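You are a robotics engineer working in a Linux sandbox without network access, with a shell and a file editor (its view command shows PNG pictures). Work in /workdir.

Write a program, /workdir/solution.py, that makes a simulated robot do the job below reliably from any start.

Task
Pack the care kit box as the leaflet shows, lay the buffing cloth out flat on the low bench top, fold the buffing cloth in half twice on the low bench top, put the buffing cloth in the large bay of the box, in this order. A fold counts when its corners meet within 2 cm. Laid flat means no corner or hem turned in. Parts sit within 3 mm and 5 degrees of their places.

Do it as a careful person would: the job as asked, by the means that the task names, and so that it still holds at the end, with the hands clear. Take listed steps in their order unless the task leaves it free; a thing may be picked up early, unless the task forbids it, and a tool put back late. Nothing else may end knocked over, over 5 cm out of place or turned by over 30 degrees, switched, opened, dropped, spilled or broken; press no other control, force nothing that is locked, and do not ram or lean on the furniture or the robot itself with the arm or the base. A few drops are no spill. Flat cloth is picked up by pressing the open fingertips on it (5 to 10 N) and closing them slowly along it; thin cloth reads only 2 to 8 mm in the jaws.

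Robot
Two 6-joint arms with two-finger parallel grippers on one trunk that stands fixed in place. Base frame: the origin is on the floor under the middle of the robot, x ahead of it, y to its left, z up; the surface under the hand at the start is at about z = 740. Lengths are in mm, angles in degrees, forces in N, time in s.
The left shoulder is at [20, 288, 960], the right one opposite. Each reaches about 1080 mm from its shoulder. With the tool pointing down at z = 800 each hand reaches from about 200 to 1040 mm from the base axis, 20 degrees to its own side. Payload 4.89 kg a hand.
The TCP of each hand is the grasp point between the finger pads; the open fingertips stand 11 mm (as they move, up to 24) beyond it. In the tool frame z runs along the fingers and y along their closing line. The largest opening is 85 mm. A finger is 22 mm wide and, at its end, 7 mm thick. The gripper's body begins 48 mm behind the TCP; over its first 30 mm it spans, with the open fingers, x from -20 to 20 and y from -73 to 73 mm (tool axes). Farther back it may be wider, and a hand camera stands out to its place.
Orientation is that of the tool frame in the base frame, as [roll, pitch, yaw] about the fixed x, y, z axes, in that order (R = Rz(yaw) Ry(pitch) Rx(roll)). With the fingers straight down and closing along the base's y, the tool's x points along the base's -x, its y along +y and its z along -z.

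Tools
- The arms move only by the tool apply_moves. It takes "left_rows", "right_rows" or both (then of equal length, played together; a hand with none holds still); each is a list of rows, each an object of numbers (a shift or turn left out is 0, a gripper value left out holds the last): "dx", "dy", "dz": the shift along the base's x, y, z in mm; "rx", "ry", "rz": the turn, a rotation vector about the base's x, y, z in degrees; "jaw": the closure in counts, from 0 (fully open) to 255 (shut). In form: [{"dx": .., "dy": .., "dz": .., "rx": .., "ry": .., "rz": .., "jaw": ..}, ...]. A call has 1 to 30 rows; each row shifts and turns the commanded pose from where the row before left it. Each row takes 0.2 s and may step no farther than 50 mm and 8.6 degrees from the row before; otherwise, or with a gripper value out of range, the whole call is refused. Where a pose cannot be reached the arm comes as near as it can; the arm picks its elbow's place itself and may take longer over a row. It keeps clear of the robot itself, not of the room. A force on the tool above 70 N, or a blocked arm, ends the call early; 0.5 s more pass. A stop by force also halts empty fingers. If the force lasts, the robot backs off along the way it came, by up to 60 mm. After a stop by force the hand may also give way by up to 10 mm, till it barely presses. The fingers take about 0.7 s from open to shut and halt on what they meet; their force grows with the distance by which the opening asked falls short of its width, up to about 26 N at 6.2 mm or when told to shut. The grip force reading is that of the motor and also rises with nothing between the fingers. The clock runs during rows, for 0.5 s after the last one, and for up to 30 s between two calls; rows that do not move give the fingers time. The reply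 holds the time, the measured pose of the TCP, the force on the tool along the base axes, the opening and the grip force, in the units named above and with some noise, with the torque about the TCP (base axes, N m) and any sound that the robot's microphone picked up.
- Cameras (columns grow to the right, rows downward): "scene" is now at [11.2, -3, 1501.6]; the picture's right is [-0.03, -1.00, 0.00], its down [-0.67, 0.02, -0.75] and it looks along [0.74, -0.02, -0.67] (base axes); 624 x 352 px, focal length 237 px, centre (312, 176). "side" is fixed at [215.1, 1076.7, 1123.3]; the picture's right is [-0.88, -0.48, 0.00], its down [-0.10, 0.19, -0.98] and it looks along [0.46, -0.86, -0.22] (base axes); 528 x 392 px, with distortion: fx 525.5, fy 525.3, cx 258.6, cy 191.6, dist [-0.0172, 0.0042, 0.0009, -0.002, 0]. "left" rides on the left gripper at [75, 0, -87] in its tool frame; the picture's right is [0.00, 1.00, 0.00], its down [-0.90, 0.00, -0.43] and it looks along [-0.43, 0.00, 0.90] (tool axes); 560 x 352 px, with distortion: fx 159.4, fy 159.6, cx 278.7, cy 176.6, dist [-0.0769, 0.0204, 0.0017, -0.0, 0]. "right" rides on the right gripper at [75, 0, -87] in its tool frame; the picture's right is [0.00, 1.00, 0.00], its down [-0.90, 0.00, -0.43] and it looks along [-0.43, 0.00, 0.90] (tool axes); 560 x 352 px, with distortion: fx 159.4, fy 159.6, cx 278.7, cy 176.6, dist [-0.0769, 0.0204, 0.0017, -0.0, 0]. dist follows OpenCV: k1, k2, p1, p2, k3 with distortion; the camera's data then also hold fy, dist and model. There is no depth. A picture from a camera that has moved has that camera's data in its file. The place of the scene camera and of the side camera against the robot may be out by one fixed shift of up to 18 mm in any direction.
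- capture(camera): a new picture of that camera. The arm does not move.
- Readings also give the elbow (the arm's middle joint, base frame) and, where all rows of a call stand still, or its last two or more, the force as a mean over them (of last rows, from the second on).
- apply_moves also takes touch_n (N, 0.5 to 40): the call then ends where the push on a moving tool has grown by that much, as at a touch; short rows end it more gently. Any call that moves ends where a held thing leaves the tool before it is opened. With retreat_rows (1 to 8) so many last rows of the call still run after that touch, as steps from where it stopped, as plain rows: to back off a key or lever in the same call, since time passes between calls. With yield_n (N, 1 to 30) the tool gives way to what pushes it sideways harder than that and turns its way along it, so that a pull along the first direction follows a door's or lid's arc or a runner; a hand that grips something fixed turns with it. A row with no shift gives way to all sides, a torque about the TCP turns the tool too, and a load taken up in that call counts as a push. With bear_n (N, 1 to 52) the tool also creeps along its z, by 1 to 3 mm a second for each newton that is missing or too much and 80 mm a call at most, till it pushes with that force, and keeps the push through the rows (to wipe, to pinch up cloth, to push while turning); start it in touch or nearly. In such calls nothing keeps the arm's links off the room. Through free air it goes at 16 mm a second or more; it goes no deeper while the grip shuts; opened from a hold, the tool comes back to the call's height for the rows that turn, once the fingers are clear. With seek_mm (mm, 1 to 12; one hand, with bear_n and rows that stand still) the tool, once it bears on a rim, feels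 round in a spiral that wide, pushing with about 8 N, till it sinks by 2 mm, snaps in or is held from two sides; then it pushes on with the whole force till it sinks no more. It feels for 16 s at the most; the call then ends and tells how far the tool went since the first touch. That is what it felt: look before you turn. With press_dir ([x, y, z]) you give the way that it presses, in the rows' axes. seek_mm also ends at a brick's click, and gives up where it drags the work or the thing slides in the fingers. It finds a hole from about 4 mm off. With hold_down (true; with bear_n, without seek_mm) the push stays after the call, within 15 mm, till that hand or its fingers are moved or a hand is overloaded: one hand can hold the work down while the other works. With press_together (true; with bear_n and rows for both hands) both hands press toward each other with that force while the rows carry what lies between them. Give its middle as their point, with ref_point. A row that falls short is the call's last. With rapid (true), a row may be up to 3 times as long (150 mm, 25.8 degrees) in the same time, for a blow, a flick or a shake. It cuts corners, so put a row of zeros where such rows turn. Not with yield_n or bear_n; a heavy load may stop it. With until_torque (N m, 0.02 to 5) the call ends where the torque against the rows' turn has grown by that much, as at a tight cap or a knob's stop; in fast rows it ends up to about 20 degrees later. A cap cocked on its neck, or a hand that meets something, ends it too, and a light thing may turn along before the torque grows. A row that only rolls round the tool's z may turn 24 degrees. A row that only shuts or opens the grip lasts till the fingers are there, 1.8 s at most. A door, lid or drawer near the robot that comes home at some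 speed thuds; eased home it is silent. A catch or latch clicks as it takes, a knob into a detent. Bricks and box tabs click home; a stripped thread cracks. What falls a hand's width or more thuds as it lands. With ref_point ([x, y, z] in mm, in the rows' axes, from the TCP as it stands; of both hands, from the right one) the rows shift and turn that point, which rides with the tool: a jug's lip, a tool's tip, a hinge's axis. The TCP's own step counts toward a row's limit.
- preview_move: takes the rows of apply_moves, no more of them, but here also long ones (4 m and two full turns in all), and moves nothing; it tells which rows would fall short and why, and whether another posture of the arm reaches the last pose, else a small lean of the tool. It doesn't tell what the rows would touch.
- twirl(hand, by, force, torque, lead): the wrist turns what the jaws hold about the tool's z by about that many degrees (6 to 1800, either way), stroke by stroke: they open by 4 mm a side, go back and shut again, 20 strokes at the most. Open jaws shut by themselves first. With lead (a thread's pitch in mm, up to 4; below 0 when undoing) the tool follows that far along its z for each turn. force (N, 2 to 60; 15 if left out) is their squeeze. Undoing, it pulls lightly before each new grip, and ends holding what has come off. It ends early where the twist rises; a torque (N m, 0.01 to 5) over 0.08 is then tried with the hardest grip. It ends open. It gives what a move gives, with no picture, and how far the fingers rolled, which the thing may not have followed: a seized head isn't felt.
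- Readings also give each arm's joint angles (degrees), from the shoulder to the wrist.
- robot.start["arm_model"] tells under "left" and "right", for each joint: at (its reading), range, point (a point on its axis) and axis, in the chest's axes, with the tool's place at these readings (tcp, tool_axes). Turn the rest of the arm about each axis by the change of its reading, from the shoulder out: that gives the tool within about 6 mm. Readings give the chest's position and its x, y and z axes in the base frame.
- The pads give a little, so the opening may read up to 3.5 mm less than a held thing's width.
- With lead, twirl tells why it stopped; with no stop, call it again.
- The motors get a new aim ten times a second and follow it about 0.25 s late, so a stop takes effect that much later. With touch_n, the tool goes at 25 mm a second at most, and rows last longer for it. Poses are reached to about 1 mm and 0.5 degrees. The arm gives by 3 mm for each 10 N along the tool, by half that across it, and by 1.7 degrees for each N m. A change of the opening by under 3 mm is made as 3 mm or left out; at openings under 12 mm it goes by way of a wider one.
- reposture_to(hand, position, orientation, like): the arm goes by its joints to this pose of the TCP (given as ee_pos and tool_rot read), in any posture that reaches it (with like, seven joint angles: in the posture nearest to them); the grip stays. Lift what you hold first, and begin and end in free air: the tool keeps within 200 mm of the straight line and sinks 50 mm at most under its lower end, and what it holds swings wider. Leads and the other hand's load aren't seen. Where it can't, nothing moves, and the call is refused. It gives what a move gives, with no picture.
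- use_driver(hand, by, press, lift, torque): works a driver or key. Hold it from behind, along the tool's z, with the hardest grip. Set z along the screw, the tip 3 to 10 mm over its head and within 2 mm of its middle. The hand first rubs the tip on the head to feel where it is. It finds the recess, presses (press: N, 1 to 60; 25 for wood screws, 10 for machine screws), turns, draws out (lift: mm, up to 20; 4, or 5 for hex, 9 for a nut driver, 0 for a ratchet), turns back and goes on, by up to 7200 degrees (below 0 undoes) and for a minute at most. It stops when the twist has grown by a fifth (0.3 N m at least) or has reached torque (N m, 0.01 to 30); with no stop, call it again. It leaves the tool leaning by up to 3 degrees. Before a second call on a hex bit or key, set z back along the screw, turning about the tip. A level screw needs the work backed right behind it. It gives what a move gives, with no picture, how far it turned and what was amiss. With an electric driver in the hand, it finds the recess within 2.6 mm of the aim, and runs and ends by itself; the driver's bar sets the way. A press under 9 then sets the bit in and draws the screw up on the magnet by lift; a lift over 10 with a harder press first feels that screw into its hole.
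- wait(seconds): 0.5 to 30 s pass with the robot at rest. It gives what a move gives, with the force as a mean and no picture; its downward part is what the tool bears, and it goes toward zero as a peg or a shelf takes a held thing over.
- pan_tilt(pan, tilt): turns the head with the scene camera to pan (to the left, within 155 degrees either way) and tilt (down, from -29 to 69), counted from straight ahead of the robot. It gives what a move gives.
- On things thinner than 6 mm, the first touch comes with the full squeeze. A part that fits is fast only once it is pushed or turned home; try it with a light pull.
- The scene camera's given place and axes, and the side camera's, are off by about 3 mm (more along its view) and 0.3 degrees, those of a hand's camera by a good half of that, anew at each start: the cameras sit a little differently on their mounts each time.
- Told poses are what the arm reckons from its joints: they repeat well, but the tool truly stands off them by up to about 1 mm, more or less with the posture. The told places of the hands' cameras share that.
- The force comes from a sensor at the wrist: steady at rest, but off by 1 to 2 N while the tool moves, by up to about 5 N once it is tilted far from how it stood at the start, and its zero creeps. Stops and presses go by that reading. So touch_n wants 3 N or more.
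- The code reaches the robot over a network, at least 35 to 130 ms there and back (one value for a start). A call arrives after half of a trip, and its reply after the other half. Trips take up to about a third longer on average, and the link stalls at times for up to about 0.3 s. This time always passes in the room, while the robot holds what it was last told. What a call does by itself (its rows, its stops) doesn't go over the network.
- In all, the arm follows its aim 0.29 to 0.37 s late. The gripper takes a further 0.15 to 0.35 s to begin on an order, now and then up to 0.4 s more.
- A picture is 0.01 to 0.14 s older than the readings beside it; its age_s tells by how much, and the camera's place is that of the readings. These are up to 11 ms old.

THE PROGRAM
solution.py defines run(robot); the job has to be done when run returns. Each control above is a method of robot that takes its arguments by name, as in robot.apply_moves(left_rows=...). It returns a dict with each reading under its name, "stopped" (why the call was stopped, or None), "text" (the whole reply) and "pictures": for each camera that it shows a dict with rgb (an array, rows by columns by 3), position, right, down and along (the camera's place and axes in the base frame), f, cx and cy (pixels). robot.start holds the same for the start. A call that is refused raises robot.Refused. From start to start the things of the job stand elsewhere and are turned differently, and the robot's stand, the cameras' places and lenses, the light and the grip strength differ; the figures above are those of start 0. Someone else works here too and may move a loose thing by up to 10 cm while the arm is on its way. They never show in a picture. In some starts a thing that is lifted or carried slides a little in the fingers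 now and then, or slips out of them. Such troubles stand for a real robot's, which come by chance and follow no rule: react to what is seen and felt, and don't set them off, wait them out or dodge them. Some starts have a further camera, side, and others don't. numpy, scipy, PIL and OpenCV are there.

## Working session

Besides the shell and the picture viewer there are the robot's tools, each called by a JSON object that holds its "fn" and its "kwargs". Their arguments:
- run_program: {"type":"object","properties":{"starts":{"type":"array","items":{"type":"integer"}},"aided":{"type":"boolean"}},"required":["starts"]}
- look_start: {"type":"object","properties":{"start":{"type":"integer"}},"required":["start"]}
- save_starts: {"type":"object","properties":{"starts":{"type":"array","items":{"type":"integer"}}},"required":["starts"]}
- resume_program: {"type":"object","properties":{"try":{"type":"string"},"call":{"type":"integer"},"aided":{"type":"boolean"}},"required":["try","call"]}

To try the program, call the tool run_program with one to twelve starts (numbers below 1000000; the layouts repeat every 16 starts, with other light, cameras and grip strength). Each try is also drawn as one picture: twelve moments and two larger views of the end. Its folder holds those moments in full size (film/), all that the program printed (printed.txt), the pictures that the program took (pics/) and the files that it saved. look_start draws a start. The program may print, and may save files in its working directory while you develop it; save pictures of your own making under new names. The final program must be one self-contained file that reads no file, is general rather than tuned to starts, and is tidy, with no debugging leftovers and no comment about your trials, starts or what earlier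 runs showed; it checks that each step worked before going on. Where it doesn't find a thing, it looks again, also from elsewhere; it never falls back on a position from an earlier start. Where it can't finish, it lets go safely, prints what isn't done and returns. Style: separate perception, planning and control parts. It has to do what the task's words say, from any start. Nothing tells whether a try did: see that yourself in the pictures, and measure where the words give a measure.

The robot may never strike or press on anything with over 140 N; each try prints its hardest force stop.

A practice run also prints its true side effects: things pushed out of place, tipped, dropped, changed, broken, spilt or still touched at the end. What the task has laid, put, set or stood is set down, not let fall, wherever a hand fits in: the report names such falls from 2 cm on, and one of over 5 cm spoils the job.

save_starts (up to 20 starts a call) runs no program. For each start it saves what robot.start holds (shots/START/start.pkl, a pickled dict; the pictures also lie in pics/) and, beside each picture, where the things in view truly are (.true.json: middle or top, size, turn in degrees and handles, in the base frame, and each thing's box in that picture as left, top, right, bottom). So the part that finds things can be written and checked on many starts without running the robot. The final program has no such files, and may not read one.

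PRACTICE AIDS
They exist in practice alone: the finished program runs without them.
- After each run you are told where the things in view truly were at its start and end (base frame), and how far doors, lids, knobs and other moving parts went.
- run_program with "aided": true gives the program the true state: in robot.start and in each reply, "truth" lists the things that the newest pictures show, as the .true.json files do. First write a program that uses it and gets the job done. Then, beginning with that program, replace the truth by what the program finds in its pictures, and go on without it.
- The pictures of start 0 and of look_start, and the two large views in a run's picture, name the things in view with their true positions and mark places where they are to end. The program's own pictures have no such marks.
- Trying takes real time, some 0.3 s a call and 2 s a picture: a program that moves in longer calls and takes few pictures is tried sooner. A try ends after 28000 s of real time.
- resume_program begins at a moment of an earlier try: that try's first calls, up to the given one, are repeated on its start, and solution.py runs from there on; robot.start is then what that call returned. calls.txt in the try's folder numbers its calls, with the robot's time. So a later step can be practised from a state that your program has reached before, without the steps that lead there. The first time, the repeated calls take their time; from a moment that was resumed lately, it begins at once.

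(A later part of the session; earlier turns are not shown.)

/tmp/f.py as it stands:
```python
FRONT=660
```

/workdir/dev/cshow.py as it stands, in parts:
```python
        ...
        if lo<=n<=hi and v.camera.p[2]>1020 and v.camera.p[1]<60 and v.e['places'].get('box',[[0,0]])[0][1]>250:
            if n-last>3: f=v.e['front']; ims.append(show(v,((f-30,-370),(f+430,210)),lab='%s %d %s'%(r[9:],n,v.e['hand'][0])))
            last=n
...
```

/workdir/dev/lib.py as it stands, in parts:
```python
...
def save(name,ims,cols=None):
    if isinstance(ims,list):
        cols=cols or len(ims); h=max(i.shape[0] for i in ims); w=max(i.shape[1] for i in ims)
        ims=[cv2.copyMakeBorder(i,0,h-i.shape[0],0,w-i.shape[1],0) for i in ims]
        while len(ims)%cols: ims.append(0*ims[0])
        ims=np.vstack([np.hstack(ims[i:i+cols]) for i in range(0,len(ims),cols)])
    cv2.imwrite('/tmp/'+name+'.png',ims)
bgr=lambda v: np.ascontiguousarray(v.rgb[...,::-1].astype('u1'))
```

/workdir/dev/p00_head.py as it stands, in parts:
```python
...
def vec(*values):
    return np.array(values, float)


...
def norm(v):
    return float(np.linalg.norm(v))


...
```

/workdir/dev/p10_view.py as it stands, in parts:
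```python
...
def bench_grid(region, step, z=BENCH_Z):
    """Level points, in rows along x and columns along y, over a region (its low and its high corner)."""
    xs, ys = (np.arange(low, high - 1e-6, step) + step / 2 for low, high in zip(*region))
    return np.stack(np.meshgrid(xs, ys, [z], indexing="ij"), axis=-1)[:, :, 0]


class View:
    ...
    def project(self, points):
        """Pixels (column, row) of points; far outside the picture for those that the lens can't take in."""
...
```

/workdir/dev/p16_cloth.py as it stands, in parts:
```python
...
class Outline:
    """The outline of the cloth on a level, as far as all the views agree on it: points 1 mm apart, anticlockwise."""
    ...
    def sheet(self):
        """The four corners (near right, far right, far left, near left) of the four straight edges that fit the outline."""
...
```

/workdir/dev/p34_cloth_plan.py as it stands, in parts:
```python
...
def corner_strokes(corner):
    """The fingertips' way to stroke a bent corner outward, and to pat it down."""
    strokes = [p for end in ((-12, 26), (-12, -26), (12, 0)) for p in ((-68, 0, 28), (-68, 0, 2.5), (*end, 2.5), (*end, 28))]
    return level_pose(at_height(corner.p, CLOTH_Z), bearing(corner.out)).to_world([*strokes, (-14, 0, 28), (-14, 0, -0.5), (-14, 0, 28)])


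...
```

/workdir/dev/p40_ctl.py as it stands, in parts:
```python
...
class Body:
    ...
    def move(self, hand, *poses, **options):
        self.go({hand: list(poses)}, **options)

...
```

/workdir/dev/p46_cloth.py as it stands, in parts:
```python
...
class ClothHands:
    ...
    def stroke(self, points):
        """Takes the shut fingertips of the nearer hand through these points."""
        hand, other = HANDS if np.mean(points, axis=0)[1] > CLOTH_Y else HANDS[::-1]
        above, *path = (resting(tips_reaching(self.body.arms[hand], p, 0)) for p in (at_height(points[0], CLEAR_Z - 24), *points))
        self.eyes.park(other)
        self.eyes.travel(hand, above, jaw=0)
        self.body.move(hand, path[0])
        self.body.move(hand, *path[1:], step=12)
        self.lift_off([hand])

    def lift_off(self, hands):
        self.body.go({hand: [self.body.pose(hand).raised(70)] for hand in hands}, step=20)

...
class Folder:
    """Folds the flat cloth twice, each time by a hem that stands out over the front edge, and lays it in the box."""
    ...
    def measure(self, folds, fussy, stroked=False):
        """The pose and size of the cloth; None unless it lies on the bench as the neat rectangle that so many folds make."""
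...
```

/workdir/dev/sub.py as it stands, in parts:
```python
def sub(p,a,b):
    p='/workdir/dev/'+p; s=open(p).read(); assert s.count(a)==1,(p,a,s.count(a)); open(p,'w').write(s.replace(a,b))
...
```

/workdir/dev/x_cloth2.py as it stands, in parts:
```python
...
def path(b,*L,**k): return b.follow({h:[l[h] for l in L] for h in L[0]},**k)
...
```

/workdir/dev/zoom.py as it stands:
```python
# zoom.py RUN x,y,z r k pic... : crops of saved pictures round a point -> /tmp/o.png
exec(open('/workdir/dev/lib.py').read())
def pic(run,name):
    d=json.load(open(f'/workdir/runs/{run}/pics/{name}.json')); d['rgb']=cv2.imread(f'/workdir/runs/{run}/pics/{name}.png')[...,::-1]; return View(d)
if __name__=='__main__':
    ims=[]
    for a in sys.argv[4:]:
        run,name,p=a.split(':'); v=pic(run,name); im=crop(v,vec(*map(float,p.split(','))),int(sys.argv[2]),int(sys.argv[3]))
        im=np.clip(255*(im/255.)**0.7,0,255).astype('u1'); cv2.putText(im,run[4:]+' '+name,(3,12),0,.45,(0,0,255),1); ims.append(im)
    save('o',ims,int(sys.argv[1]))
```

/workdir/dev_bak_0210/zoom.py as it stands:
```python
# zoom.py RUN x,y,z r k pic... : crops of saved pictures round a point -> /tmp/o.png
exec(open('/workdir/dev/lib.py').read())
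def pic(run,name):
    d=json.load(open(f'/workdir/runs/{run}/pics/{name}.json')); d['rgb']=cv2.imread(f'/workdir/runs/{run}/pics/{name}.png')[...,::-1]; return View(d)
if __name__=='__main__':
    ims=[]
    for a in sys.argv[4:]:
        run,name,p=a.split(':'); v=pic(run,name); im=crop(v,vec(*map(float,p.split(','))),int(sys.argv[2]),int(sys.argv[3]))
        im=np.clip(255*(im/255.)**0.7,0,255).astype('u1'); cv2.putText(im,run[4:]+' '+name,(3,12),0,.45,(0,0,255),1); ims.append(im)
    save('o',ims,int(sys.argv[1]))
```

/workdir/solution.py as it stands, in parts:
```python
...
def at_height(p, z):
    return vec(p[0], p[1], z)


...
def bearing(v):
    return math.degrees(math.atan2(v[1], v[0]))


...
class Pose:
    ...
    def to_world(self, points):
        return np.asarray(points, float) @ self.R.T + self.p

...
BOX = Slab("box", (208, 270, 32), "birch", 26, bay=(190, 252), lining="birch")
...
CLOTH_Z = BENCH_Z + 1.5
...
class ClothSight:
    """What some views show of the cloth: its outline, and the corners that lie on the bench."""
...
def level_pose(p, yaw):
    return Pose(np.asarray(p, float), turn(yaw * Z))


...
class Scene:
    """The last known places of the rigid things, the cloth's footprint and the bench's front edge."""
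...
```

```bash
cd /workdir; cat > /tmp/ed.py <<'E'
from sub import *
sub('p34_cloth_plan.py','''    return level_pose(at_height(corner.p, CLOTH_Z), bearing(corner.out)).to_world([*strokes, (-14, 0, 28), (-14, 0, -0.5), (-14, 0, 28)])
''','''    pat = [(-14, 0, z) for z in (28, -0.5, 28)]
    return level_pose(at_height(corner.p, CLOTH_Z), bearing(corner.out)).to_world(strokes + pat)
''')
sub('p46_cloth.py','''        self.body.move(hand, *path[1:], step=12)
        self.lift_off([hand])
''','''        self.body.move(hand, *path[1:], step=12)
        self.body.move(hand, above)
''')
E
cd dev; python3 - < /tmp/ed.py; cd ..; for F in 610 660; do echo FRONT=$F > /tmp/f.py; dev/build.sh /tmp/f.py dev/m1.py; python3 dev/mock.py 0 | sed -n '/smooth 45/,/fetch/p'; done; dev/build.sh; awk 'length>136' solution.py | head; sed -n 75,150p dev/p40_ctl.py
cat > /tmp/t.py <<'E'
import sys; sys.argv=['x']
exec(open('/workdir/dev/zoom.py').read().split("if __name__")[0])
import time
run='050_start46'; s=ClothSight([pic(run,'441_right'),pic(run,'443_right')],((560,-330),(1080,220)),744.5)
class H:
    def find(self,*a): return s
    def stroke(self,p): print(np.round(p))
    body=eyes=None; scene=Scene(); scene.places[BOX]=level_pose((770,305,756),90)
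t=time.time(); print(Folder(H()).measure(1,True),Folder(H()).measure(1,False)[1],time.time()-t)
E
python3 /tmp/t.py | tail -23
```

```text
smooth 45 250
smooth 135 255
smooth 225 261
smooth 315 268
hem (-200, -184, -168, -150) 274
hem (58, 74, 90) 279
hem (-200, -184, 74, 90) 285
fetch 292
smooth 45 250
smooth 135 255
smooth 225 261
smooth 315 268
hem (-200, -184, -168, -150) 273
hem (58, 74, 90) 278
hem (-200, -184, 74, 90) 284
fetch 291
            for hand, goal in zip(paths, goals):
                legs[hand], angle, joints[hand] = self._leg(hand, now[hand], joints[hand], goal)
                count = max(count, math.ceil(norm(goal.p - now[hand].p) / step), math.ceil(angle / self.ROW_DEG))
            for hand in paths:
                for share in np.arange(1, count + 1) / count:
                    pose = legs[hand](share)
                    change = np.r_[pose.p - now[hand].p, turn_of(pose.R @ now[hand].R.T)]
                    rows[hand].append(dict(zip(ROW_KEYS, map(float, change))))
                    now[hand] = pose
        return rows

    def follow(self, paths, step=ROW_MM, jaw=None, **options):
        """Moves the hands through their poses; returns why they stopped early, or None."""
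        rows = self.rows(paths, step)
        for hand in rows:
            if jaw is not None:
                rows[hand][0]["jaw"] = jaw_counts(jaw)
            rows[hand].append({})
        for first in range(0, len(next(iter(rows.values()))), self.ROWS_PER_CALL):
            stopped = self.send({hand: r[first:first + self.ROWS_PER_CALL] for hand, r in rows.items()}, **options)
            if stopped:
                return stopped
        return None

    def go(self, paths, **options):
        """Like follow, in free air: the hands have to arrive."""
        stopped = self.follow(paths, **options)
        if stopped:
            raise Failed(stopped.split(";")[0])
        for hand, path in paths.items():
            if not self.is_at(hand, path[-1]):
                self.follow({hand: path[-1:]})
            if not self.is_at(hand, path[-1]):
                raise Failed(f"the {hand} hand did not get to its place")

    def move(self, hand, *poses, **options):
        self.go({hand: list(poses)}, **options)

    def is_at(self, hand, goal):
        now = self.pose(hand)
        return norm(now.p - goal.p) < 6 and norm(turn_of(goal.R @ now.R.T)) < 3

    def plumb(self, hand, distance):
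        """The pose straight under the commanded one."""
        return self.aims[hand].raised(-distance)

    def nudge(self, hand, goal):
        """Moves by the small difference to a pose, whatever gap there is between the commanded and the measured one."""
        aim, now = self.aims[hand], self.pose(hand)
        self.move(hand, Pose(aim.p + goal.p - now.p, goal.R @ now.R.T @ aim.R))

    def touch(self, hand, goal, force=4.0, step=ROW_MM):
        """Moves toward a pose; tells whether the hand met something on the way."""
        return bool(self.follow({hand: [goal]}, step=step, touch_n=force))

    def set_jaw(self, hand, opening):
        self.send({hand: [{"jaw": jaw_counts(opening)}, {}]})
        return self.opening(hand)

    def let_go(self, hand):
        """Lowers whatever the hand holds till it rests, opens the fingers and draws back."""
        now = self.pose(hand)
        if self.holds(hand):
            self.touch(hand, Pose(at_height(now.p, BENCH_Z), now.R), 4)
        self.set_jaw(hand, min(self.opening(hand) + 12, 85))
        if self.pose(hand).p[2] < CLEAR_Z:
            self.follow({hand: way_in(self.pose(hand), CLEAR_Z)[1::-1]})
 [ 889. -144.  742.]
 [ 889. -144.  770.]]
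[[ 851. -190.  770.]
 [ 857. -190.  748.]
 [ 899. -190.  747.]
 [ 895. -190.  742.]
 [ 895. -190.  770.]
 [ 850. -174.  770.]
 [ 856. -174.  748.]
 [ 898. -174.  747.]
 [ 894. -174.  742.]
 [ 894. -174.  770.]
 [ 847. -158.  770.]
 [ 853. -158.  748.]
 [ 895. -158.  747.]
 [ 891. -158.  742.]
 [ 891. -158.  770.]
 [ 845. -144.  770.]
 [ 851. -144.  748.]
 [ 893. -144.  747.]
 [ 889. -144.  742.]
 [ 889. -144.  770.]]
None [141.55091855 287.28462037] 0.08645462989807129
```

{"fn": "run_program", "kwargs": {"starts": [46,49,50,53,55,48,51,52], "aided": false}}

```text
start 46: the program ran to its end; ended at 868 s after 432 calls; force stops 0; side effects: none; picture: runs/051_start46/film.png
truly, at the start (base frame, mm): care kit box middle [781.0, 264.0, 756.0], turned 41.0 degrees; box divider middle [961.0, -585.0, 762.0], turned -177.0 degrees; well rack middle [727.0, -445.0, 767.0], turned -83.0 degrees; board oil bottle middle [904.0, -379.0, 794.0], turned 89.0 degrees; beeswax tin middle [636.0, -527.0, 765.0], turned -12.0 degrees; wax applicator middle [912.0, -449.0, 776.0], turned 28.0 degrees; sanding cork middle [803.0, -455.0, 776.0], turned 176.0 degrees; buffing cloth middle [845.0, -153.0, 758.0], its own corners [[744.0, -181.0, 741.0], [843.0, -177.0, 741.0], [950.0, -52.0, 745.0], [819.0, -217.0, 741.0]], 24% lying open; low bench top top [1010.0, -150.0, 740.0], turned -90.0 degrees; large bay of the box top [801.0, 241.0, 746.0], turned 41.0 degrees; care kit job board middle [805.0, -485.0, 750.0], turned -90.0 degrees
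truly, at the end (base frame, mm): care kit box middle [770.0, 304.0, 756.0], turned 90.0 degrees; box divider middle [702.0, 304.0, 759.0], turned -90.0 degrees; well rack middle [671.0, 304.0, 764.0], turned 91.0 degrees; board oil bottle middle [672.0, 235.0, 813.0], turned 0.0 degrees; beeswax tin middle [671.0, 285.0, 788.0], turned -99.0 degrees; wax applicator middle [670.0, 333.0, 795.0], turned -62.0 degrees; sanding cork middle [670.0, 376.0, 795.0], turned 87.0 degrees; buffing cloth middle [801.0, 303.0, 751.0], its own corners [[733.0, 371.0, 755.0], [745.0, 354.0, 752.0], [731.0, 375.0, 747.0], [737.0, 367.0, 756.0]], 25% lying open; low bench top top [1010.0, -150.0, 740.0], turned -90.0 degrees; large bay of the box top [801.0, 305.0, 746.0], turned 90.0 degrees; care kit job board middle [805.0, -485.0, 750.0], turned -90.0 degrees
truly, parts that move: cnc router emergency stop slides from 0 (shut) to 8 (open) mm: 0 at the start, 0 to 0 on the way, 0 at the end
The box is packed, and the folded cloth lies in its large bay.

start 49: the program ran to its end; ended at 1292 s after 640 calls; force stops 0; side effects: none; picture: runs/051_start49/film.png
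truly, at the start (base frame, mm): care kit box middle [834.0, 56.0, 756.0], turned 132.0 degrees; box divider middle [647.0, -458.0, 762.0], turned -92.0 degrees; well rack middle [740.0, -544.0, 767.0], turned -92.0 degrees; board oil bottle middle [837.0, -602.0, 794.0], turned -126.0 degrees; beeswax tin middle [863.0, -399.0, 759.0], turned 3.0 degrees; wax applicator middle [909.0, -591.0, 776.0], turned -44.0 degrees; sanding cork middle [990.0, -432.0, 753.0], turned 94.0 degrees; buffing cloth middle [812.0, -236.0, 757.0], its own corners [[689.0, -256.0, 741.0], [796.0, -256.0, 741.0], [923.0, -152.0, 741.0], [819.0, -302.0, 741.0]], 22% lying open; low bench top top [1010.0, -200.0, 740.0], turned -90.0 degrees; large bay of the box top [857.0, 77.0, 746.0], turned 132.0 degrees
truly, at the end (base frame, mm): care kit box middle [769.0, 306.0, 756.0], turned 90.0 degrees; box divider middle [701.0, 306.0, 759.0], turned -90.0 degrees; well rack middle [670.0, 306.0, 764.0], turned 91.0 degrees; board oil bottle middle [672.0, 238.0, 813.0], turned -36.0 degrees; beeswax tin middle [671.0, 288.0, 788.0], turned 7.0 degrees; wax applicator middle [671.0, 336.0, 795.0], turned 47.0 degrees; sanding cork middle [670.0, 378.0, 795.0], turned 50.0 degrees; buffing cloth middle [799.0, 308.0, 751.0], its own corners [[734.0, 380.0, 747.0], [739.0, 373.0, 749.0], [731.0, 375.0, 749.0], [731.0, 371.0, 760.0]], 24% lying open; low bench top top [1010.0, -200.0, 740.0], turned -90.0 degrees; large bay of the box top [800.0, 306.0, 746.0], turned 90.0 degrees; care kit job board middle [795.0, -546.0, 750.0], turned -92.0 degrees
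truly, parts that move: cnc router emergency stop slides from 0 (shut) to 8 (open) mm: 0 at the start, 0 to 0 on the way, 0 at the end
Trying the tin again: stopped in row 8 (right hand): the held thing left the tool.
Trying the tin again: the tin wasn't found.
Trying the tin again: the tin wasn't found.
Trying the tin again: the tin wasn't found.
Trying the tin again: the tin wasn't found.
The box is packed, and the folded cloth lies in its large bay.

start 50: the program ran to its end; ended at 874 s after 451 calls; force stops 0; side effects: none; picture: runs/051_start50/film.png
truly, at the start (base frame, mm): care kit box middle [787.0, 272.0, 756.0], turned 15.0 degrees; box divider middle [630.0, -441.0, 749.0], turned 107.0 degrees; well rack middle [733.0, -365.0, 766.0], turned -91.0 degrees; board oil bottle middle [887.0, -659.0, 757.0], turned 2.0 degrees; beeswax tin middle [915.0, -533.0, 769.0], turned -25.0 degrees; wax applicator middle [898.0, -411.0, 776.0], turned -57.0 degrees; sanding cork middle [818.0, -551.0, 776.0], turned 16.0 degrees; buffing cloth middle [825.0, -179.0, 758.0], its own corners [[716.0, -192.0, 741.0], [812.0, -205.0, 741.0], [925.0, -95.0, 741.0], [829.0, -255.0, 741.0]], 26% lying open; low bench top top [1010.0, -150.0, 740.0], turned -90.0 degrees; large bay of the box top [795.0, 242.0, 746.0], turned 15.0 degrees; care kit job board middle [805.0, -485.0, 750.0], turned -90.0 degrees
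truly, at the end (base frame, mm): care kit box middle [770.0, 304.0, 756.0], turned 90.0 degrees; box divider middle [702.0, 305.0, 759.0], turned 90.0 degrees; well rack middle [671.0, 305.0, 764.0], turned 90.0 degrees; board oil bottle middle [671.0, 236.0, 813.0], turned -36.0 degrees; beeswax tin middle [672.0, 286.0, 788.0], turned 66.0 degrees; wax applicator middle [672.0, 335.0, 795.0], turned 33.0 degrees; sanding cork middle [672.0, 377.0, 795.0], turned 105.0 degrees; buffing cloth middle [804.0, 307.0, 750.0], its own corners [[730.0, 372.0, 747.0], [734.0, 367.0, 748.0], [735.0, 371.0, 748.0], [741.0, 371.0, 751.0]], 25% lying open; low bench top top [1010.0, -150.0, 740.0], turned -90.0 degrees; large bay of the box top [801.0, 304.0, 746.0], turned 90.0 degrees; care kit job board middle [805.0, -485.0, 750.0], turned -90.0 degrees
The box is packed, and the folded cloth lies in its large bay.

start 53: the program ran to its end; ended at 797 s after 402 calls; force stops 0; side effects: none; picture: runs/051_start53/film.png
truly, at the start (base frame, mm): care kit box middle [870.0, 84.0, 756.0], turned -6.0 degrees; box divider middle [652.0, -421.0, 762.0], turned -75.0 degrees; well rack middle [750.0, -485.0, 767.0], turned -90.0 degrees; board oil bottle middle [827.0, -424.0, 794.0], turned 119.0 degrees; beeswax tin middle [953.0, -364.0, 766.0], turned -157.0 degrees; wax applicator middle [891.0, -470.0, 776.0], turned 179.0 degrees; sanding cork middle [878.0, -590.0, 776.0], turned -117.0 degrees; buffing cloth middle [809.0, -201.0, 758.0], its own corners [[701.0, -221.0, 741.0], [802.0, -199.0, 741.0], [902.0, -105.0, 741.0], [800.0, -280.0, 741.0]], 26% lying open; low bench top top [1010.0, -150.0, 740.0], turned -90.0 degrees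; large bay of the box top [867.0, 53.0, 746.0], turned -6.0 degrees; care kit job board middle [805.0, -485.0, 750.0], turned -90.0 degrees
truly, at the end (base frame, mm): care kit box middle [771.0, 304.0, 756.0], turned 91.0 degrees; box divider middle [703.0, 303.0, 759.0], turned -90.0 degrees; well rack middle [673.0, 304.0, 764.0], turned 90.0 degrees; board oil bottle middle [673.0, 235.0, 813.0], turned 30.0 degrees; beeswax tin middle [673.0, 285.0, 788.0], turned 45.0 degrees; wax applicator middle [673.0, 333.0, 795.0], turned 91.0 degrees; sanding cork middle [673.0, 375.0, 795.0], turned 154.0 degrees; buffing cloth middle [806.0, 309.0, 750.0], its own corners [[728.0, 369.0, 747.0], [734.0, 370.0, 749.0], [729.0, 368.0, 754.0], [742.0, 369.0, 754.0]], 26% lying open; low bench top top [1010.0, -150.0, 740.0], turned -90.0 degrees; large bay of the box top [802.0, 305.0, 746.0], turned 91.0 degrees; care kit job board middle [805.0, -485.0, 750.0], turned -90.0 degrees
The box is packed, and the folded cloth lies in its large bay.

start 55: the program ran to its end; ended at 869 s after 434 calls; force stops 0; side effects: none; picture: runs/051_start55/film.png
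truly, at the start (base frame, mm): care kit box middle [771.0, 127.0, 756.0], turned -8.0 degrees; box divider middle [647.0, -459.0, 762.0], turned 79.0 degrees; well rack middle [747.0, -521.0, 767.0], turned -80.0 degrees; board oil bottle middle [833.0, -581.0, 794.0], turned 79.0 degrees; beeswax tin middle [829.0, -450.0, 769.0], turned 158.0 degrees; wax applicator middle [916.0, -381.0, 754.0], turned 3.0 degrees; sanding cork middle [941.0, -538.0, 776.0], turned -114.0 degrees; buffing cloth middle [802.0, -215.0, 757.0], its own corners [[697.0, -238.0, 741.0], [794.0, -238.0, 741.0], [890.0, -140.0, 741.0], [781.0, -205.0, 776.0]], 19% lying open; low bench top top [1010.0, -200.0, 740.0], turned -90.0 degrees; large bay of the box top [767.0, 97.0, 746.0], turned -8.0 degrees
truly, at the end (base frame, mm): care kit box middle [771.0, 305.0, 756.0], turned 91.0 degrees; box divider middle [704.0, 304.0, 759.0], turned -89.0 degrees; well rack middle [673.0, 304.0, 764.0], turned 90.0 degrees; board oil bottle middle [674.0, 237.0, 813.0], turned -14.0 degrees; beeswax tin middle [673.0, 286.0, 788.0], turned 68.0 degrees; wax applicator middle [674.0, 334.0, 795.0], turned 6.0 degrees; sanding cork middle [673.0, 376.0, 795.0], turned 167.0 degrees; buffing cloth middle [802.0, 306.0, 751.0], its own corners [[728.0, 374.0, 750.0], [733.0, 369.0, 756.0], [728.0, 368.0, 756.0], [736.0, 365.0, 749.0]], 26% lying open; low bench top top [1010.0, -200.0, 740.0], turned -90.0 degrees; large bay of the box top [802.0, 305.0, 746.0], turned 91.0 degrees; care kit job board middle [790.0, -554.0, 750.0], turned -90.0 degrees
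Trying the cork again: stopped in row 6 (right hand): the held thing left the tool.
The box is packed, and the folded cloth lies in its large bay.

start 48: the program ran to its end; ended at 916 s after 440 calls; force stops 0; side effects: none; picture: runs/051_start48/film.png
truly, at the start (base frame, mm): care kit box middle [812.0, 246.0, 756.0], turned 163.0 degrees; box divider middle [658.0, -471.0, 762.0], turned -105.0 degrees; well rack middle [750.0, -535.0, 767.0], turned -90.0 degrees; board oil bottle middle [959.0, -512.0, 794.0], turned 79.0 degrees; beeswax tin middle [847.0, -463.0, 769.0], turned 2.0 degrees; wax applicator middle [919.0, -368.0, 754.0], turned 153.0 degrees; sanding cork middle [904.0, -493.0, 776.0], turned -40.0 degrees; buffing cloth middle [836.0, -201.0, 757.0], its own corners [[710.0, -202.0, 743.0], [812.0, -231.0, 741.0], [938.0, -119.0, 741.0], [830.0, -276.0, 741.0]], 27% lying open; low bench top top [1010.0, -200.0, 740.0], turned -90.0 degrees; large bay of the box top [821.0, 276.0, 746.0], turned 163.0 degrees; care kit job board middle [805.0, -535.0, 750.0], turned -90.0 degrees
truly, at the end (base frame, mm): care kit box middle [771.0, 305.0, 756.0], turned 90.0 degrees; box divider middle [703.0, 305.0, 759.0], turned 90.0 degrees; well rack middle [673.0, 305.0, 764.0], turned 90.0 degrees; board oil bottle middle [672.0, 238.0, 813.0], turned 166.0 degrees; beeswax tin middle [673.0, 287.0, 788.0], turned -83.0 degrees; wax applicator middle [673.0, 335.0, 795.0], turned -138.0 degrees; sanding cork middle [673.0, 377.0, 795.0], turned -130.0 degrees; buffing cloth middle [798.0, 307.0, 751.0], its own corners [[728.0, 382.0, 747.0], [730.0, 370.0, 748.0], [728.0, 368.0, 749.0], [731.0, 370.0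, 749.0]], 26% lying open; low bench top top [1010.0, -200.0, 740.0], turned -90.0 degrees; large bay of the box top [802.0, 305.0, 746.0], turned 90.0 degrees; care kit job board middle [805.0, -535.0, 750.0], turned -90.0 degrees
Trying the divider again: stopped in row 2 (right hand): the held thing left the tool.
The box is packed, and the folded cloth lies in its large bay.

start 51: the program ran to its end; ended at 837 s after 438 calls; force stops 0; side effects: none; picture: runs/051_start51/film.png
truly, at the start (base frame, mm): care kit box middle [863.0, 101.0, 756.0], turned 163.0 degrees; box divider middle [657.0, -458.0, 765.0], turned -90.0 degrees; well rack middle [741.0, -392.0, 767.0], turned -86.0 degrees; board oil bottle middle [827.0, -380.0, 794.0], turned 50.0 degrees; beeswax tin middle [830.0, -444.0, 769.0], turned -6.0 degrees; wax applicator middle [909.0, -534.0, 776.0], turned 166.0 degrees; sanding cork middle [746.0, -596.0, 753.0], turned 180.0 degrees; buffing cloth middle [849.0, -192.0, 758.0], its own corners [[732.0, -212.0, 741.0], [841.0, -217.0, 741.0], [972.0, -114.0, 741.0], [828.0, -244.0, 773.0]], 20% lying open; low bench top top [1010.0, -150.0, 740.0], turned -90.0 degrees; large bay of the box top [872.0, 130.0, 746.0], turned 163.0 degrees; care kit job board middle [782.0, -458.0, 750.0], turned -90.0 degrees
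truly, at the end (base frame, mm): care kit box middle [772.0, 305.0, 756.0], turned 91.0 degrees; box divider middle [704.0, 305.0, 759.0], turned -89.0 degrees; well rack middle [673.0, 304.0, 764.0], turned 91.0 degrees; board oil bottle middle [674.0, 237.0, 813.0], turned 105.0 degrees; beeswax tin middle [673.0, 287.0, 788.0], turned 74.0 degrees; wax applicator middle [674.0, 334.0, 795.0], turned -104.0 degrees; sanding cork middle [673.0, 376.0, 795.0], turned 106.0 degrees; buffing cloth middle [803.0, 305.0, 750.0], its own corners [[727.0, 373.0, 747.0], [737.0, 368.0, 759.0], [733.0, 371.0, 753.0], [745.0, 353.0, 750.0]], 26% lying open; low bench top top [1010.0, -150.0, 740.0], turned -90.0 degrees; large bay of the box top [803.0, 306.0, 746.0], turned 91.0 degrees; care kit job board middle [782.0, -458.0, 750.0], turned -90.0 degrees
Trying the tin again: stopped in row 9 (right hand): the held thing left the tool.
The box is packed, and the folded cloth lies in its large bay.

start 52: the program ran to its end; ended at 979 s after 501 calls; force stops 0; side effects: none; picture: runs/051_start52/film.png
truly, at the start (base frame, mm): care kit box middle [831.0, 30.0, 756.0], turned -153.0 degrees; box divider middle [624.0, -576.0, 747.0], turned -78.0 degrees; well rack middle [725.0, -455.0, 767.0], turned 90.0 degrees; board oil bottle middle [873.0, -588.0, 794.0], turned -90.0 degrees; beeswax tin middle [799.0, -413.0, 766.0], turned -38.0 degrees; wax applicator middle [916.0, -430.0, 776.0], turned 26.0 degrees; sanding cork middle [818.0, -619.0, 776.0], turned -45.0 degrees; buffing cloth middle [846.0, -225.0, 757.0], its own corners [[738.0, -248.0, 741.0], [847.0, -235.0, 741.0], [934.0, -113.0, 746.0], [830.0, -309.0, 741.0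]], 28% lying open; low bench top top [1010.0, -200.0, 740.0], turned -90.0 degrees; large bay of the box top [817.0, 58.0, 746.0], turned -153.0 degrees; care kit job board middle [805.0, -535.0, 750.0], turned -90.0 degrees
truly, at the end (base frame, mm): care kit box middle [770.0, 305.0, 756.0], turned 90.0 degrees; box divider middle [702.0, 304.0, 759.0], turned 90.0 degrees; well rack middle [672.0, 304.0, 764.0], turned 90.0 degrees; board oil bottle middle [672.0, 237.0, 813.0], turned 0.0 degrees; beeswax tin middle [672.0, 287.0, 788.0], turned 45.0 degrees; wax applicator middle [672.0, 335.0, 795.0], turned 116.0 degrees; sanding cork middle [671.0, 376.0, 795.0], turned 45.0 degrees; buffing cloth middle [806.0, 306.0, 749.0], its own corners [[734.0, 370.0, 753.0], [736.0, 373.0, 747.0], [738.0, 369.0, 748.0], [734.0, 370.0, 750.0]], 26% lying open; low bench top top [1010.0, -200.0, 740.0], turned -90.0 degrees; large bay of the box top [801.0, 305.0, 746.0], turned 90.0 degrees; care kit job board middle [805.0, -535.0, 750.0], turned -90.0 degrees
truly, parts that move: cnc router emergency stop slides from 0 (shut) to 8 (open) mm: 0 at the start, 0 to 0 on the way, 0 at the end
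Trying the divider again: the divider would not go in.
Trying the divider again: the divider would not go in.
The box is packed, and the folded cloth lies in its large bay.
```

```bash
cd /workdir; cat > dev/ends.py <<'E'
import numpy as np, itertools
ENDS={
'050_start46':[[733,373,754],[724,381,747],[729,379,751],[742,368,751]],
'051_start46':[[733,371,755],[745,354,752],[731,375,747],[737,367,756]],
'051_start49':[[734,380,747],[739,373,749],[731,375,749],[731,371,760]],
'051_start50':[[730,372,747],[734,367,748],[735,371,748],[741,371,751]],
'051_start53':[[728,369,747],[734,370,749],[729,368,754],[742,369,754]],
'051_start55':[[728,374,750],[733,369,756],[728,368,756],[736,365,749]],
'051_start48':[[728,382,747],[730,370,748],[728,368,749],[731,370,749]],
'051_start51':[[727,373,747],[737,368,759],[733,371,753],[745,353,750]],
'051_start52':[[734,370,753],[736,373,747],[738,369,748],[734,370,750]],
}
if __name__=='__main__':
    for k,c in ENDS.items():
        c=np.array(c,float); print(k,sorted(round(float(np.linalg.norm(a-b)),1) for a,b in itertools.combinations(c,2)))
E
python3 dev/ends.py
cat > dev/seq.py <<'E'
# seq.py RUN n: top views of the last n pictures
import sys; A=sys.argv[1:]; sys.argv=['x']
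exec(open('/workdir/dev/zoom.py').read().split("if __name__")[0])
run=A[0]
names=sorted((f[:-4] for f in os.listdir(f'/workdir/runs/{run}/pics') if f.endswith('.png') and not f.startswith('000')),key=lambda n:int(n.split('_')[0]))[-int(A[1]):-3]
ims=[]
for i,n in enumerate(names):
    v=pic(run,n); g=bench_grid(((570,-250),(950,130)),1.2)[::-1,::-1]
    if i>=len(names)-2: g=bench_grid(((680,210),(890,420)),.66,750)[::-1,::-1]
    im=cv2.remap(bgr(v),v.project(g).astype('f4'),None,cv2.INTER_CUBIC); im=np.clip(255*(im/255.)**0.8,0,255).astype('u1'); cv2.putText(im,n,(3,12),0,.45,(0,0,255),1); ims.append(im)
save(A[2] if len(A)>2 else 'o',ims,6)
E
python3 dev/seq.py 051_start46 27 o; python3 dev/seq.py 051_start51 27 o2
```

```text
050_start46 [6.7, 7.8, 10.7, 13.9, 17.0, 22.6]
051_start46 [5.7, 9.2, 13.5, 15.8, 21.0, 25.7]
051_start49 [6.2, 8.2, 8.8, 11.7, 13.7, 16.1]
051_start50 [4.1, 5.2, 6.5, 6.7, 8.6, 11.7]
051_start53 [6.4, 7.1, 7.3, 9.5, 13.0, 15.7]
051_start55 [5.1, 8.5, 8.6, 9.3, 11.0, 12.1]
051_start48 [1.4, 3.0, 3.6, 12.2, 12.5, 14.1]
051_start51 [7.8, 8.7, 16.4, 19.2, 21.8, 27.1]
051_start52 [3.0, 4.6, 4.6, 4.7, 6.5, 7.0]
```

View /tmp/o.png

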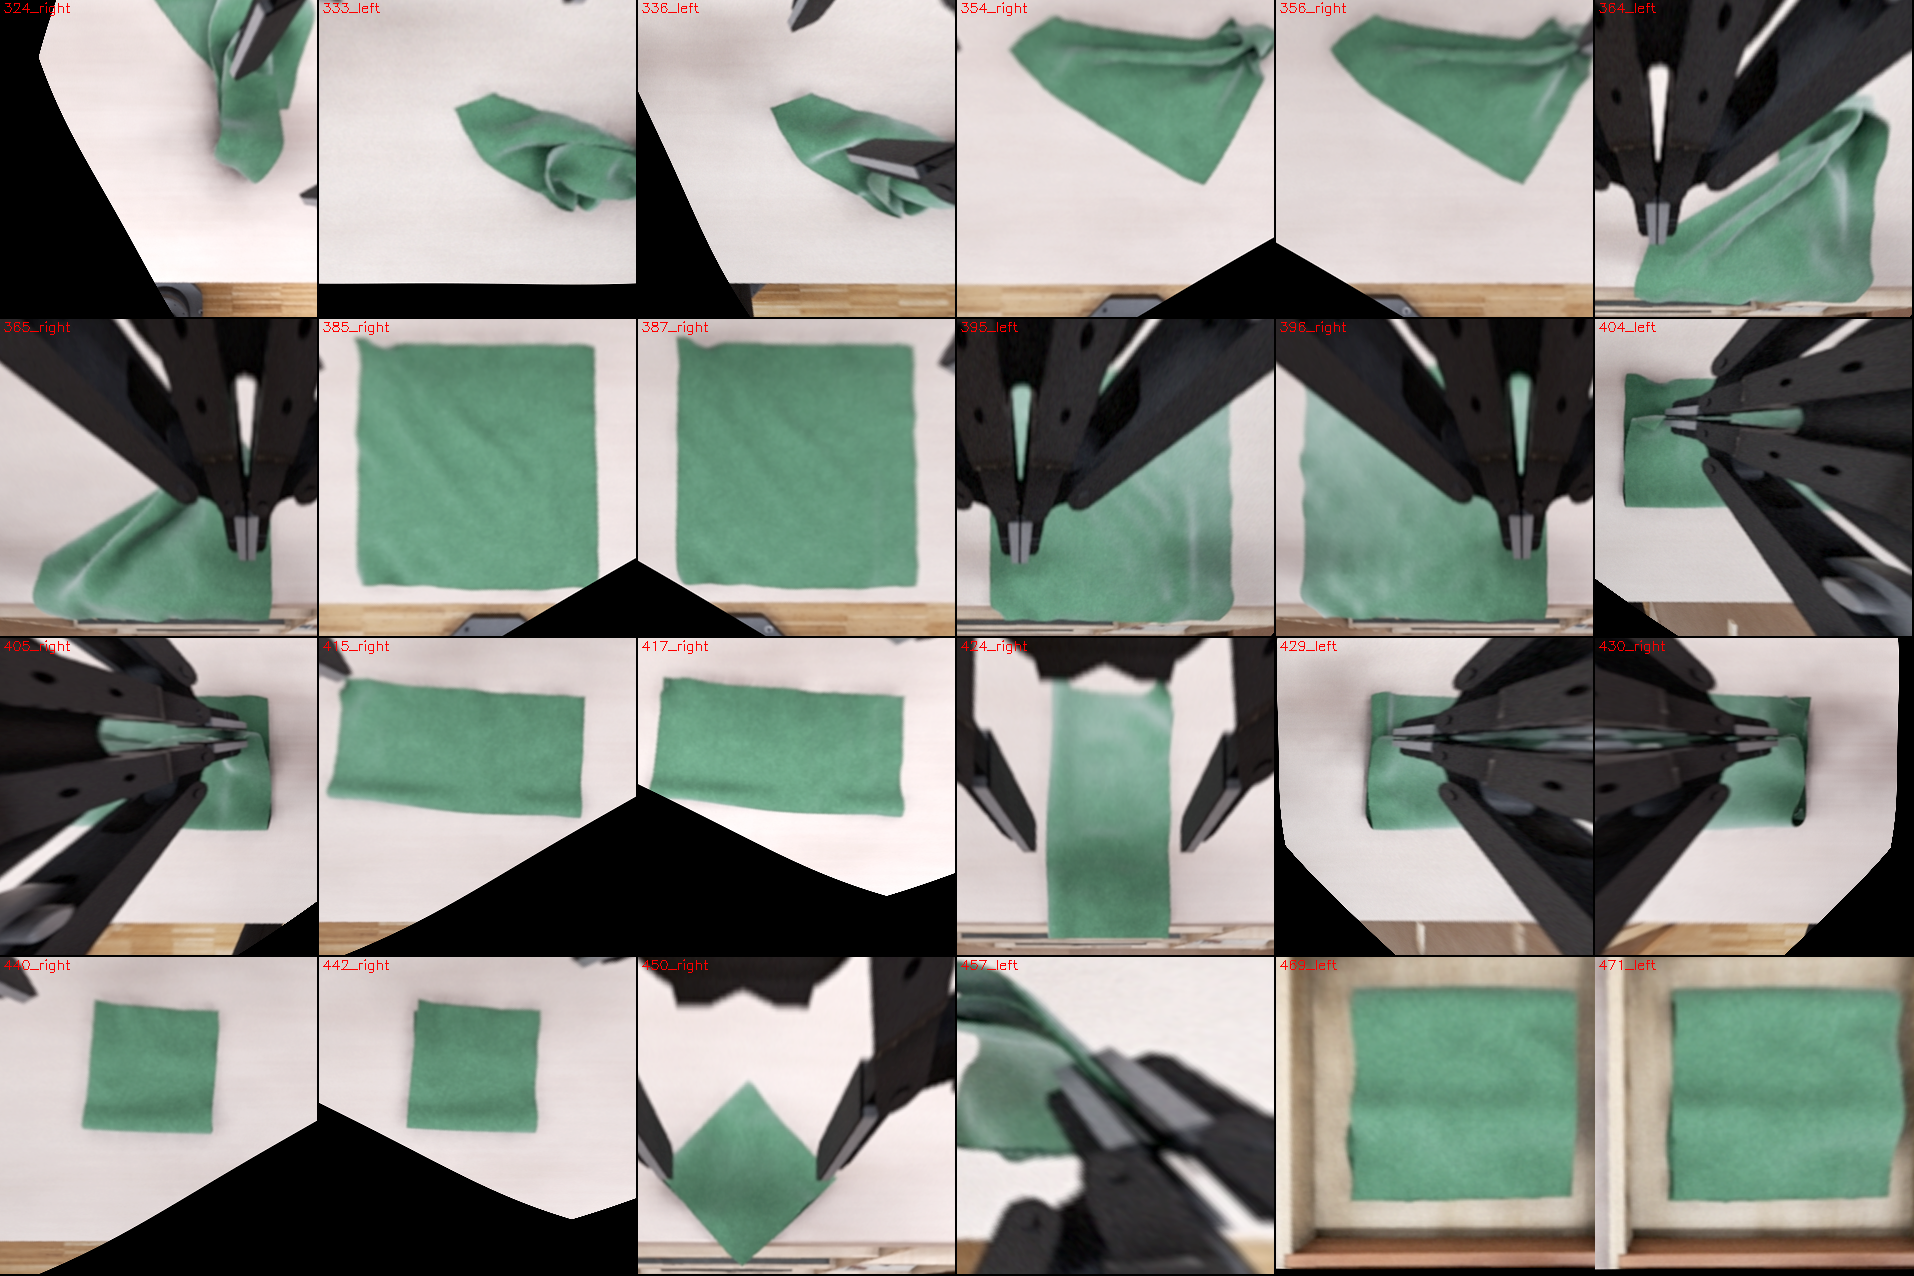

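View /tmp/o2.png

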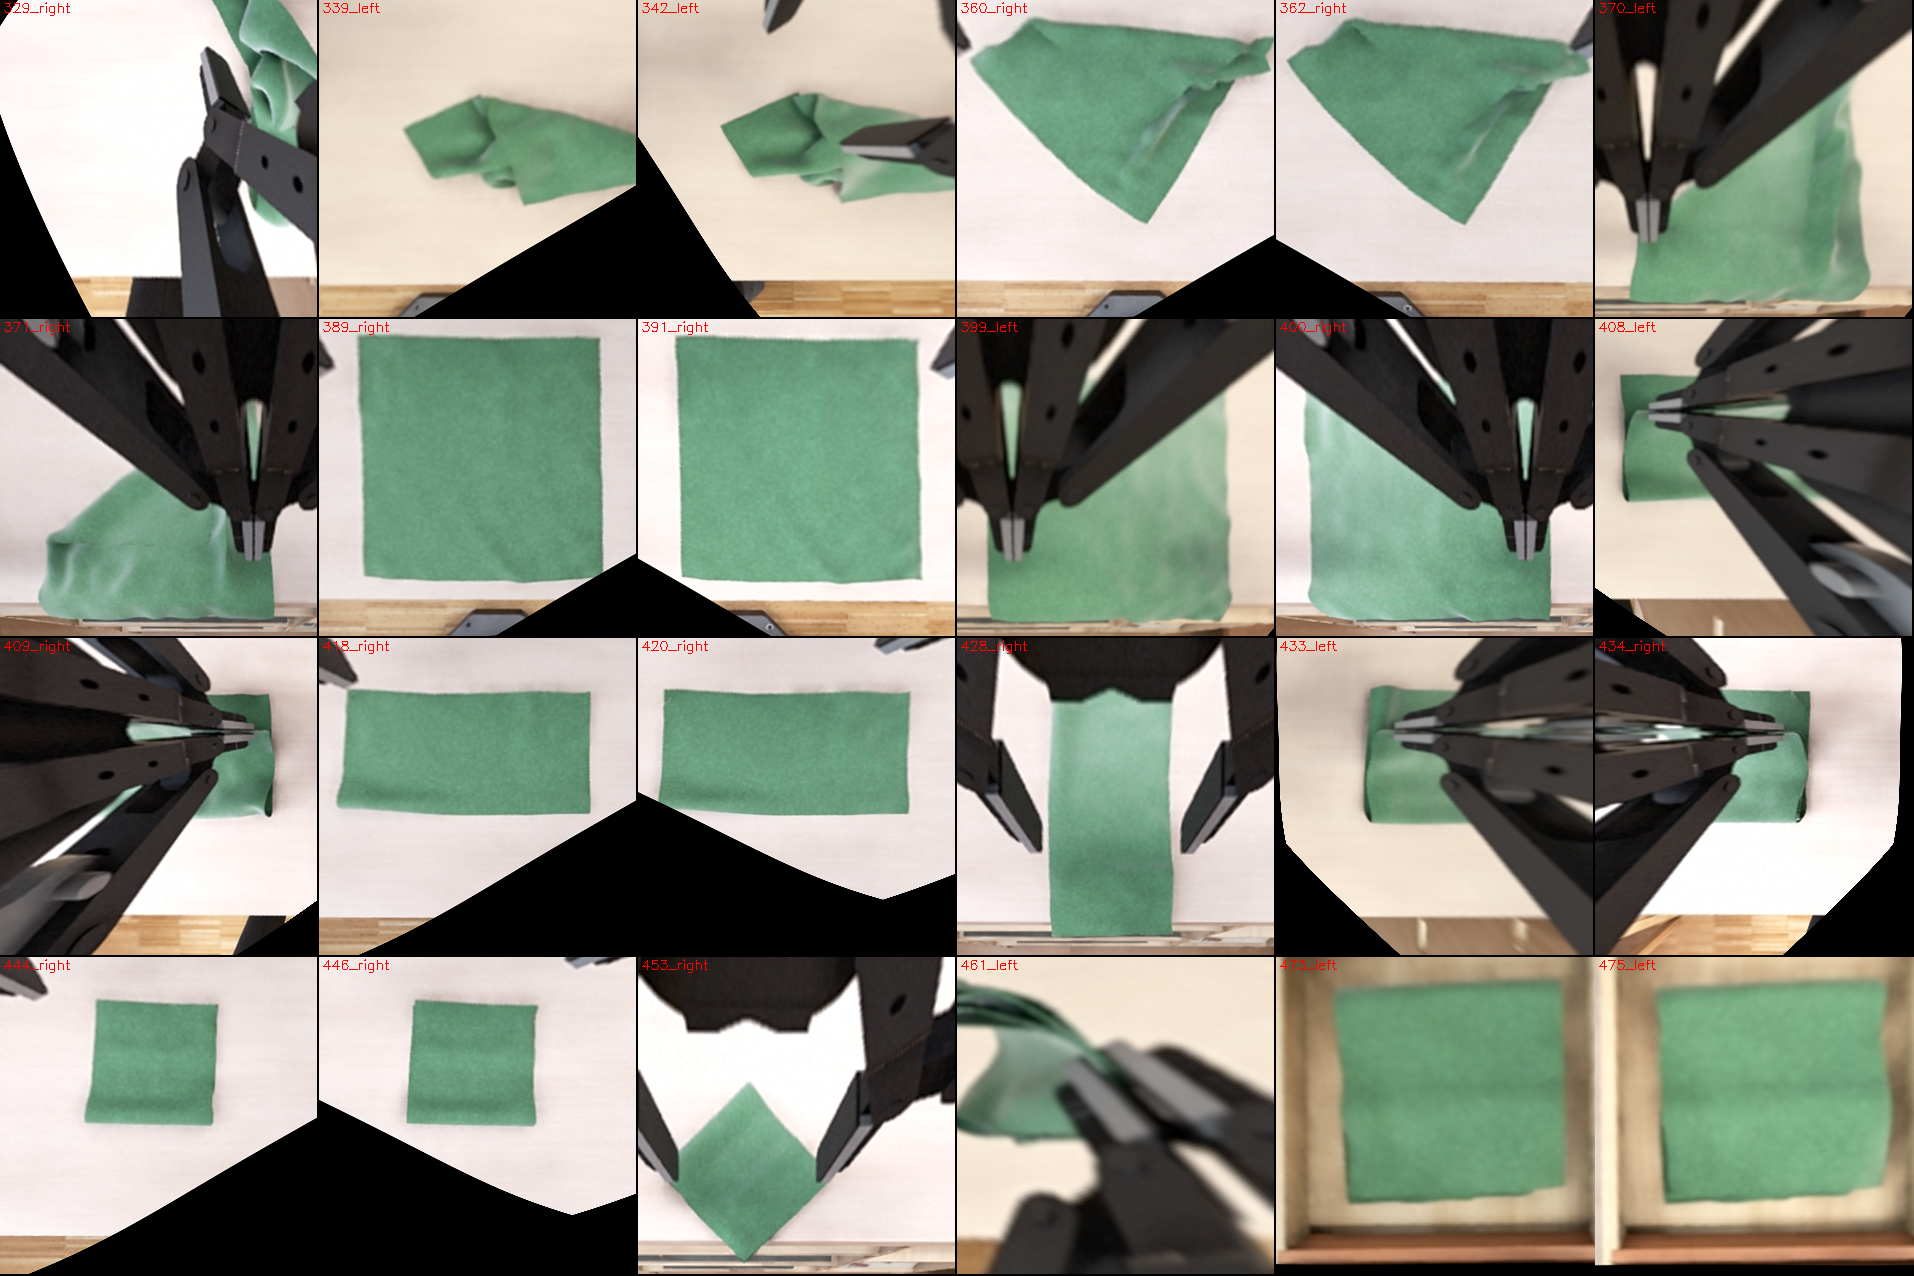

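```bash
cd /workdir; cat > dev/t_ear.py <<'E'
import sys; sys.argv=['x']
exec(open('/workdir/dev/zoom.py').read().split("if __name__")[0])
G={'051_start46':26,'051_start51':27,'051_start49':16,'051_start53':16,'051_start50':12,'051_start55':12,'051_start48':14,'051_start52':7}
def rect(v,p,r=30,k=3.5,z=744):
    g=bench_grid(((p[0]-r,p[1]-r),(p[0]+r,p[1]+r)),1/k,z)[::-1,::-1]
    im=cv2.remap(bgr(v),v.project(g).astype('f4'),None,cv2.INTER_CUBIC); return np.clip(255*(im/255.)**0.8,0,255).astype('u1')
ims=[]
for run,g in G.items():
    names=sorted((f[:-4] for f in os.listdir(f'/workdir/runs/{run}/pics') if f.endswith('.png') and not f.startswith('000')),key=lambda n:int(n.split('_')[0]))
    R=[n for n in names if n.endswith('right')]
    i=names.index(R[-1])  # packet at the edge
    n=names[i-12:i+1]
    # 0,1: at edge L,R ; 2,3: in-air F1 L,R ; 4,5: F1 measure ; 6: strip at edge ; 7,8: in-air F2 L,R ; 9,10 F2 measure ; 11 packet
    n=n[1:]
    V=[pic(run,x) for x in n]
    c=Outline(V[4:6],((560,-330),(1080,220)),744.5).sheet()
    row=[rect(V[0],vec(605,78,0),z=741),rect(V[2],V[2].camera.p*0+vec(830,80,0),r=42,k=2.5,z=760),rect(V[4],c[2]+vec(-14,-14,0)),rect(V[5],c[2]+vec(-14,-14,0)),rect(V[8],vec(866,-115,0)),rect(V[5],c[1]+vec(-14,14,0)),rect(V[6],vec(605,-115,0)),rect(V[1],vec(605,-188,0),z=741)]
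    for im,t in zip(row,('edge L','air L','F1 L a','F1 L b','F2 air','F1 R','strip edge','edge R')): cv2.putText(im,'%s %d %s'%(run[-2:],g,t),(3,12),0,.45,(0,0,255),1)
    ims+=row
save('o',ims,8)
E
python3 dev/t_ear.py
```

```text
(no output)
```

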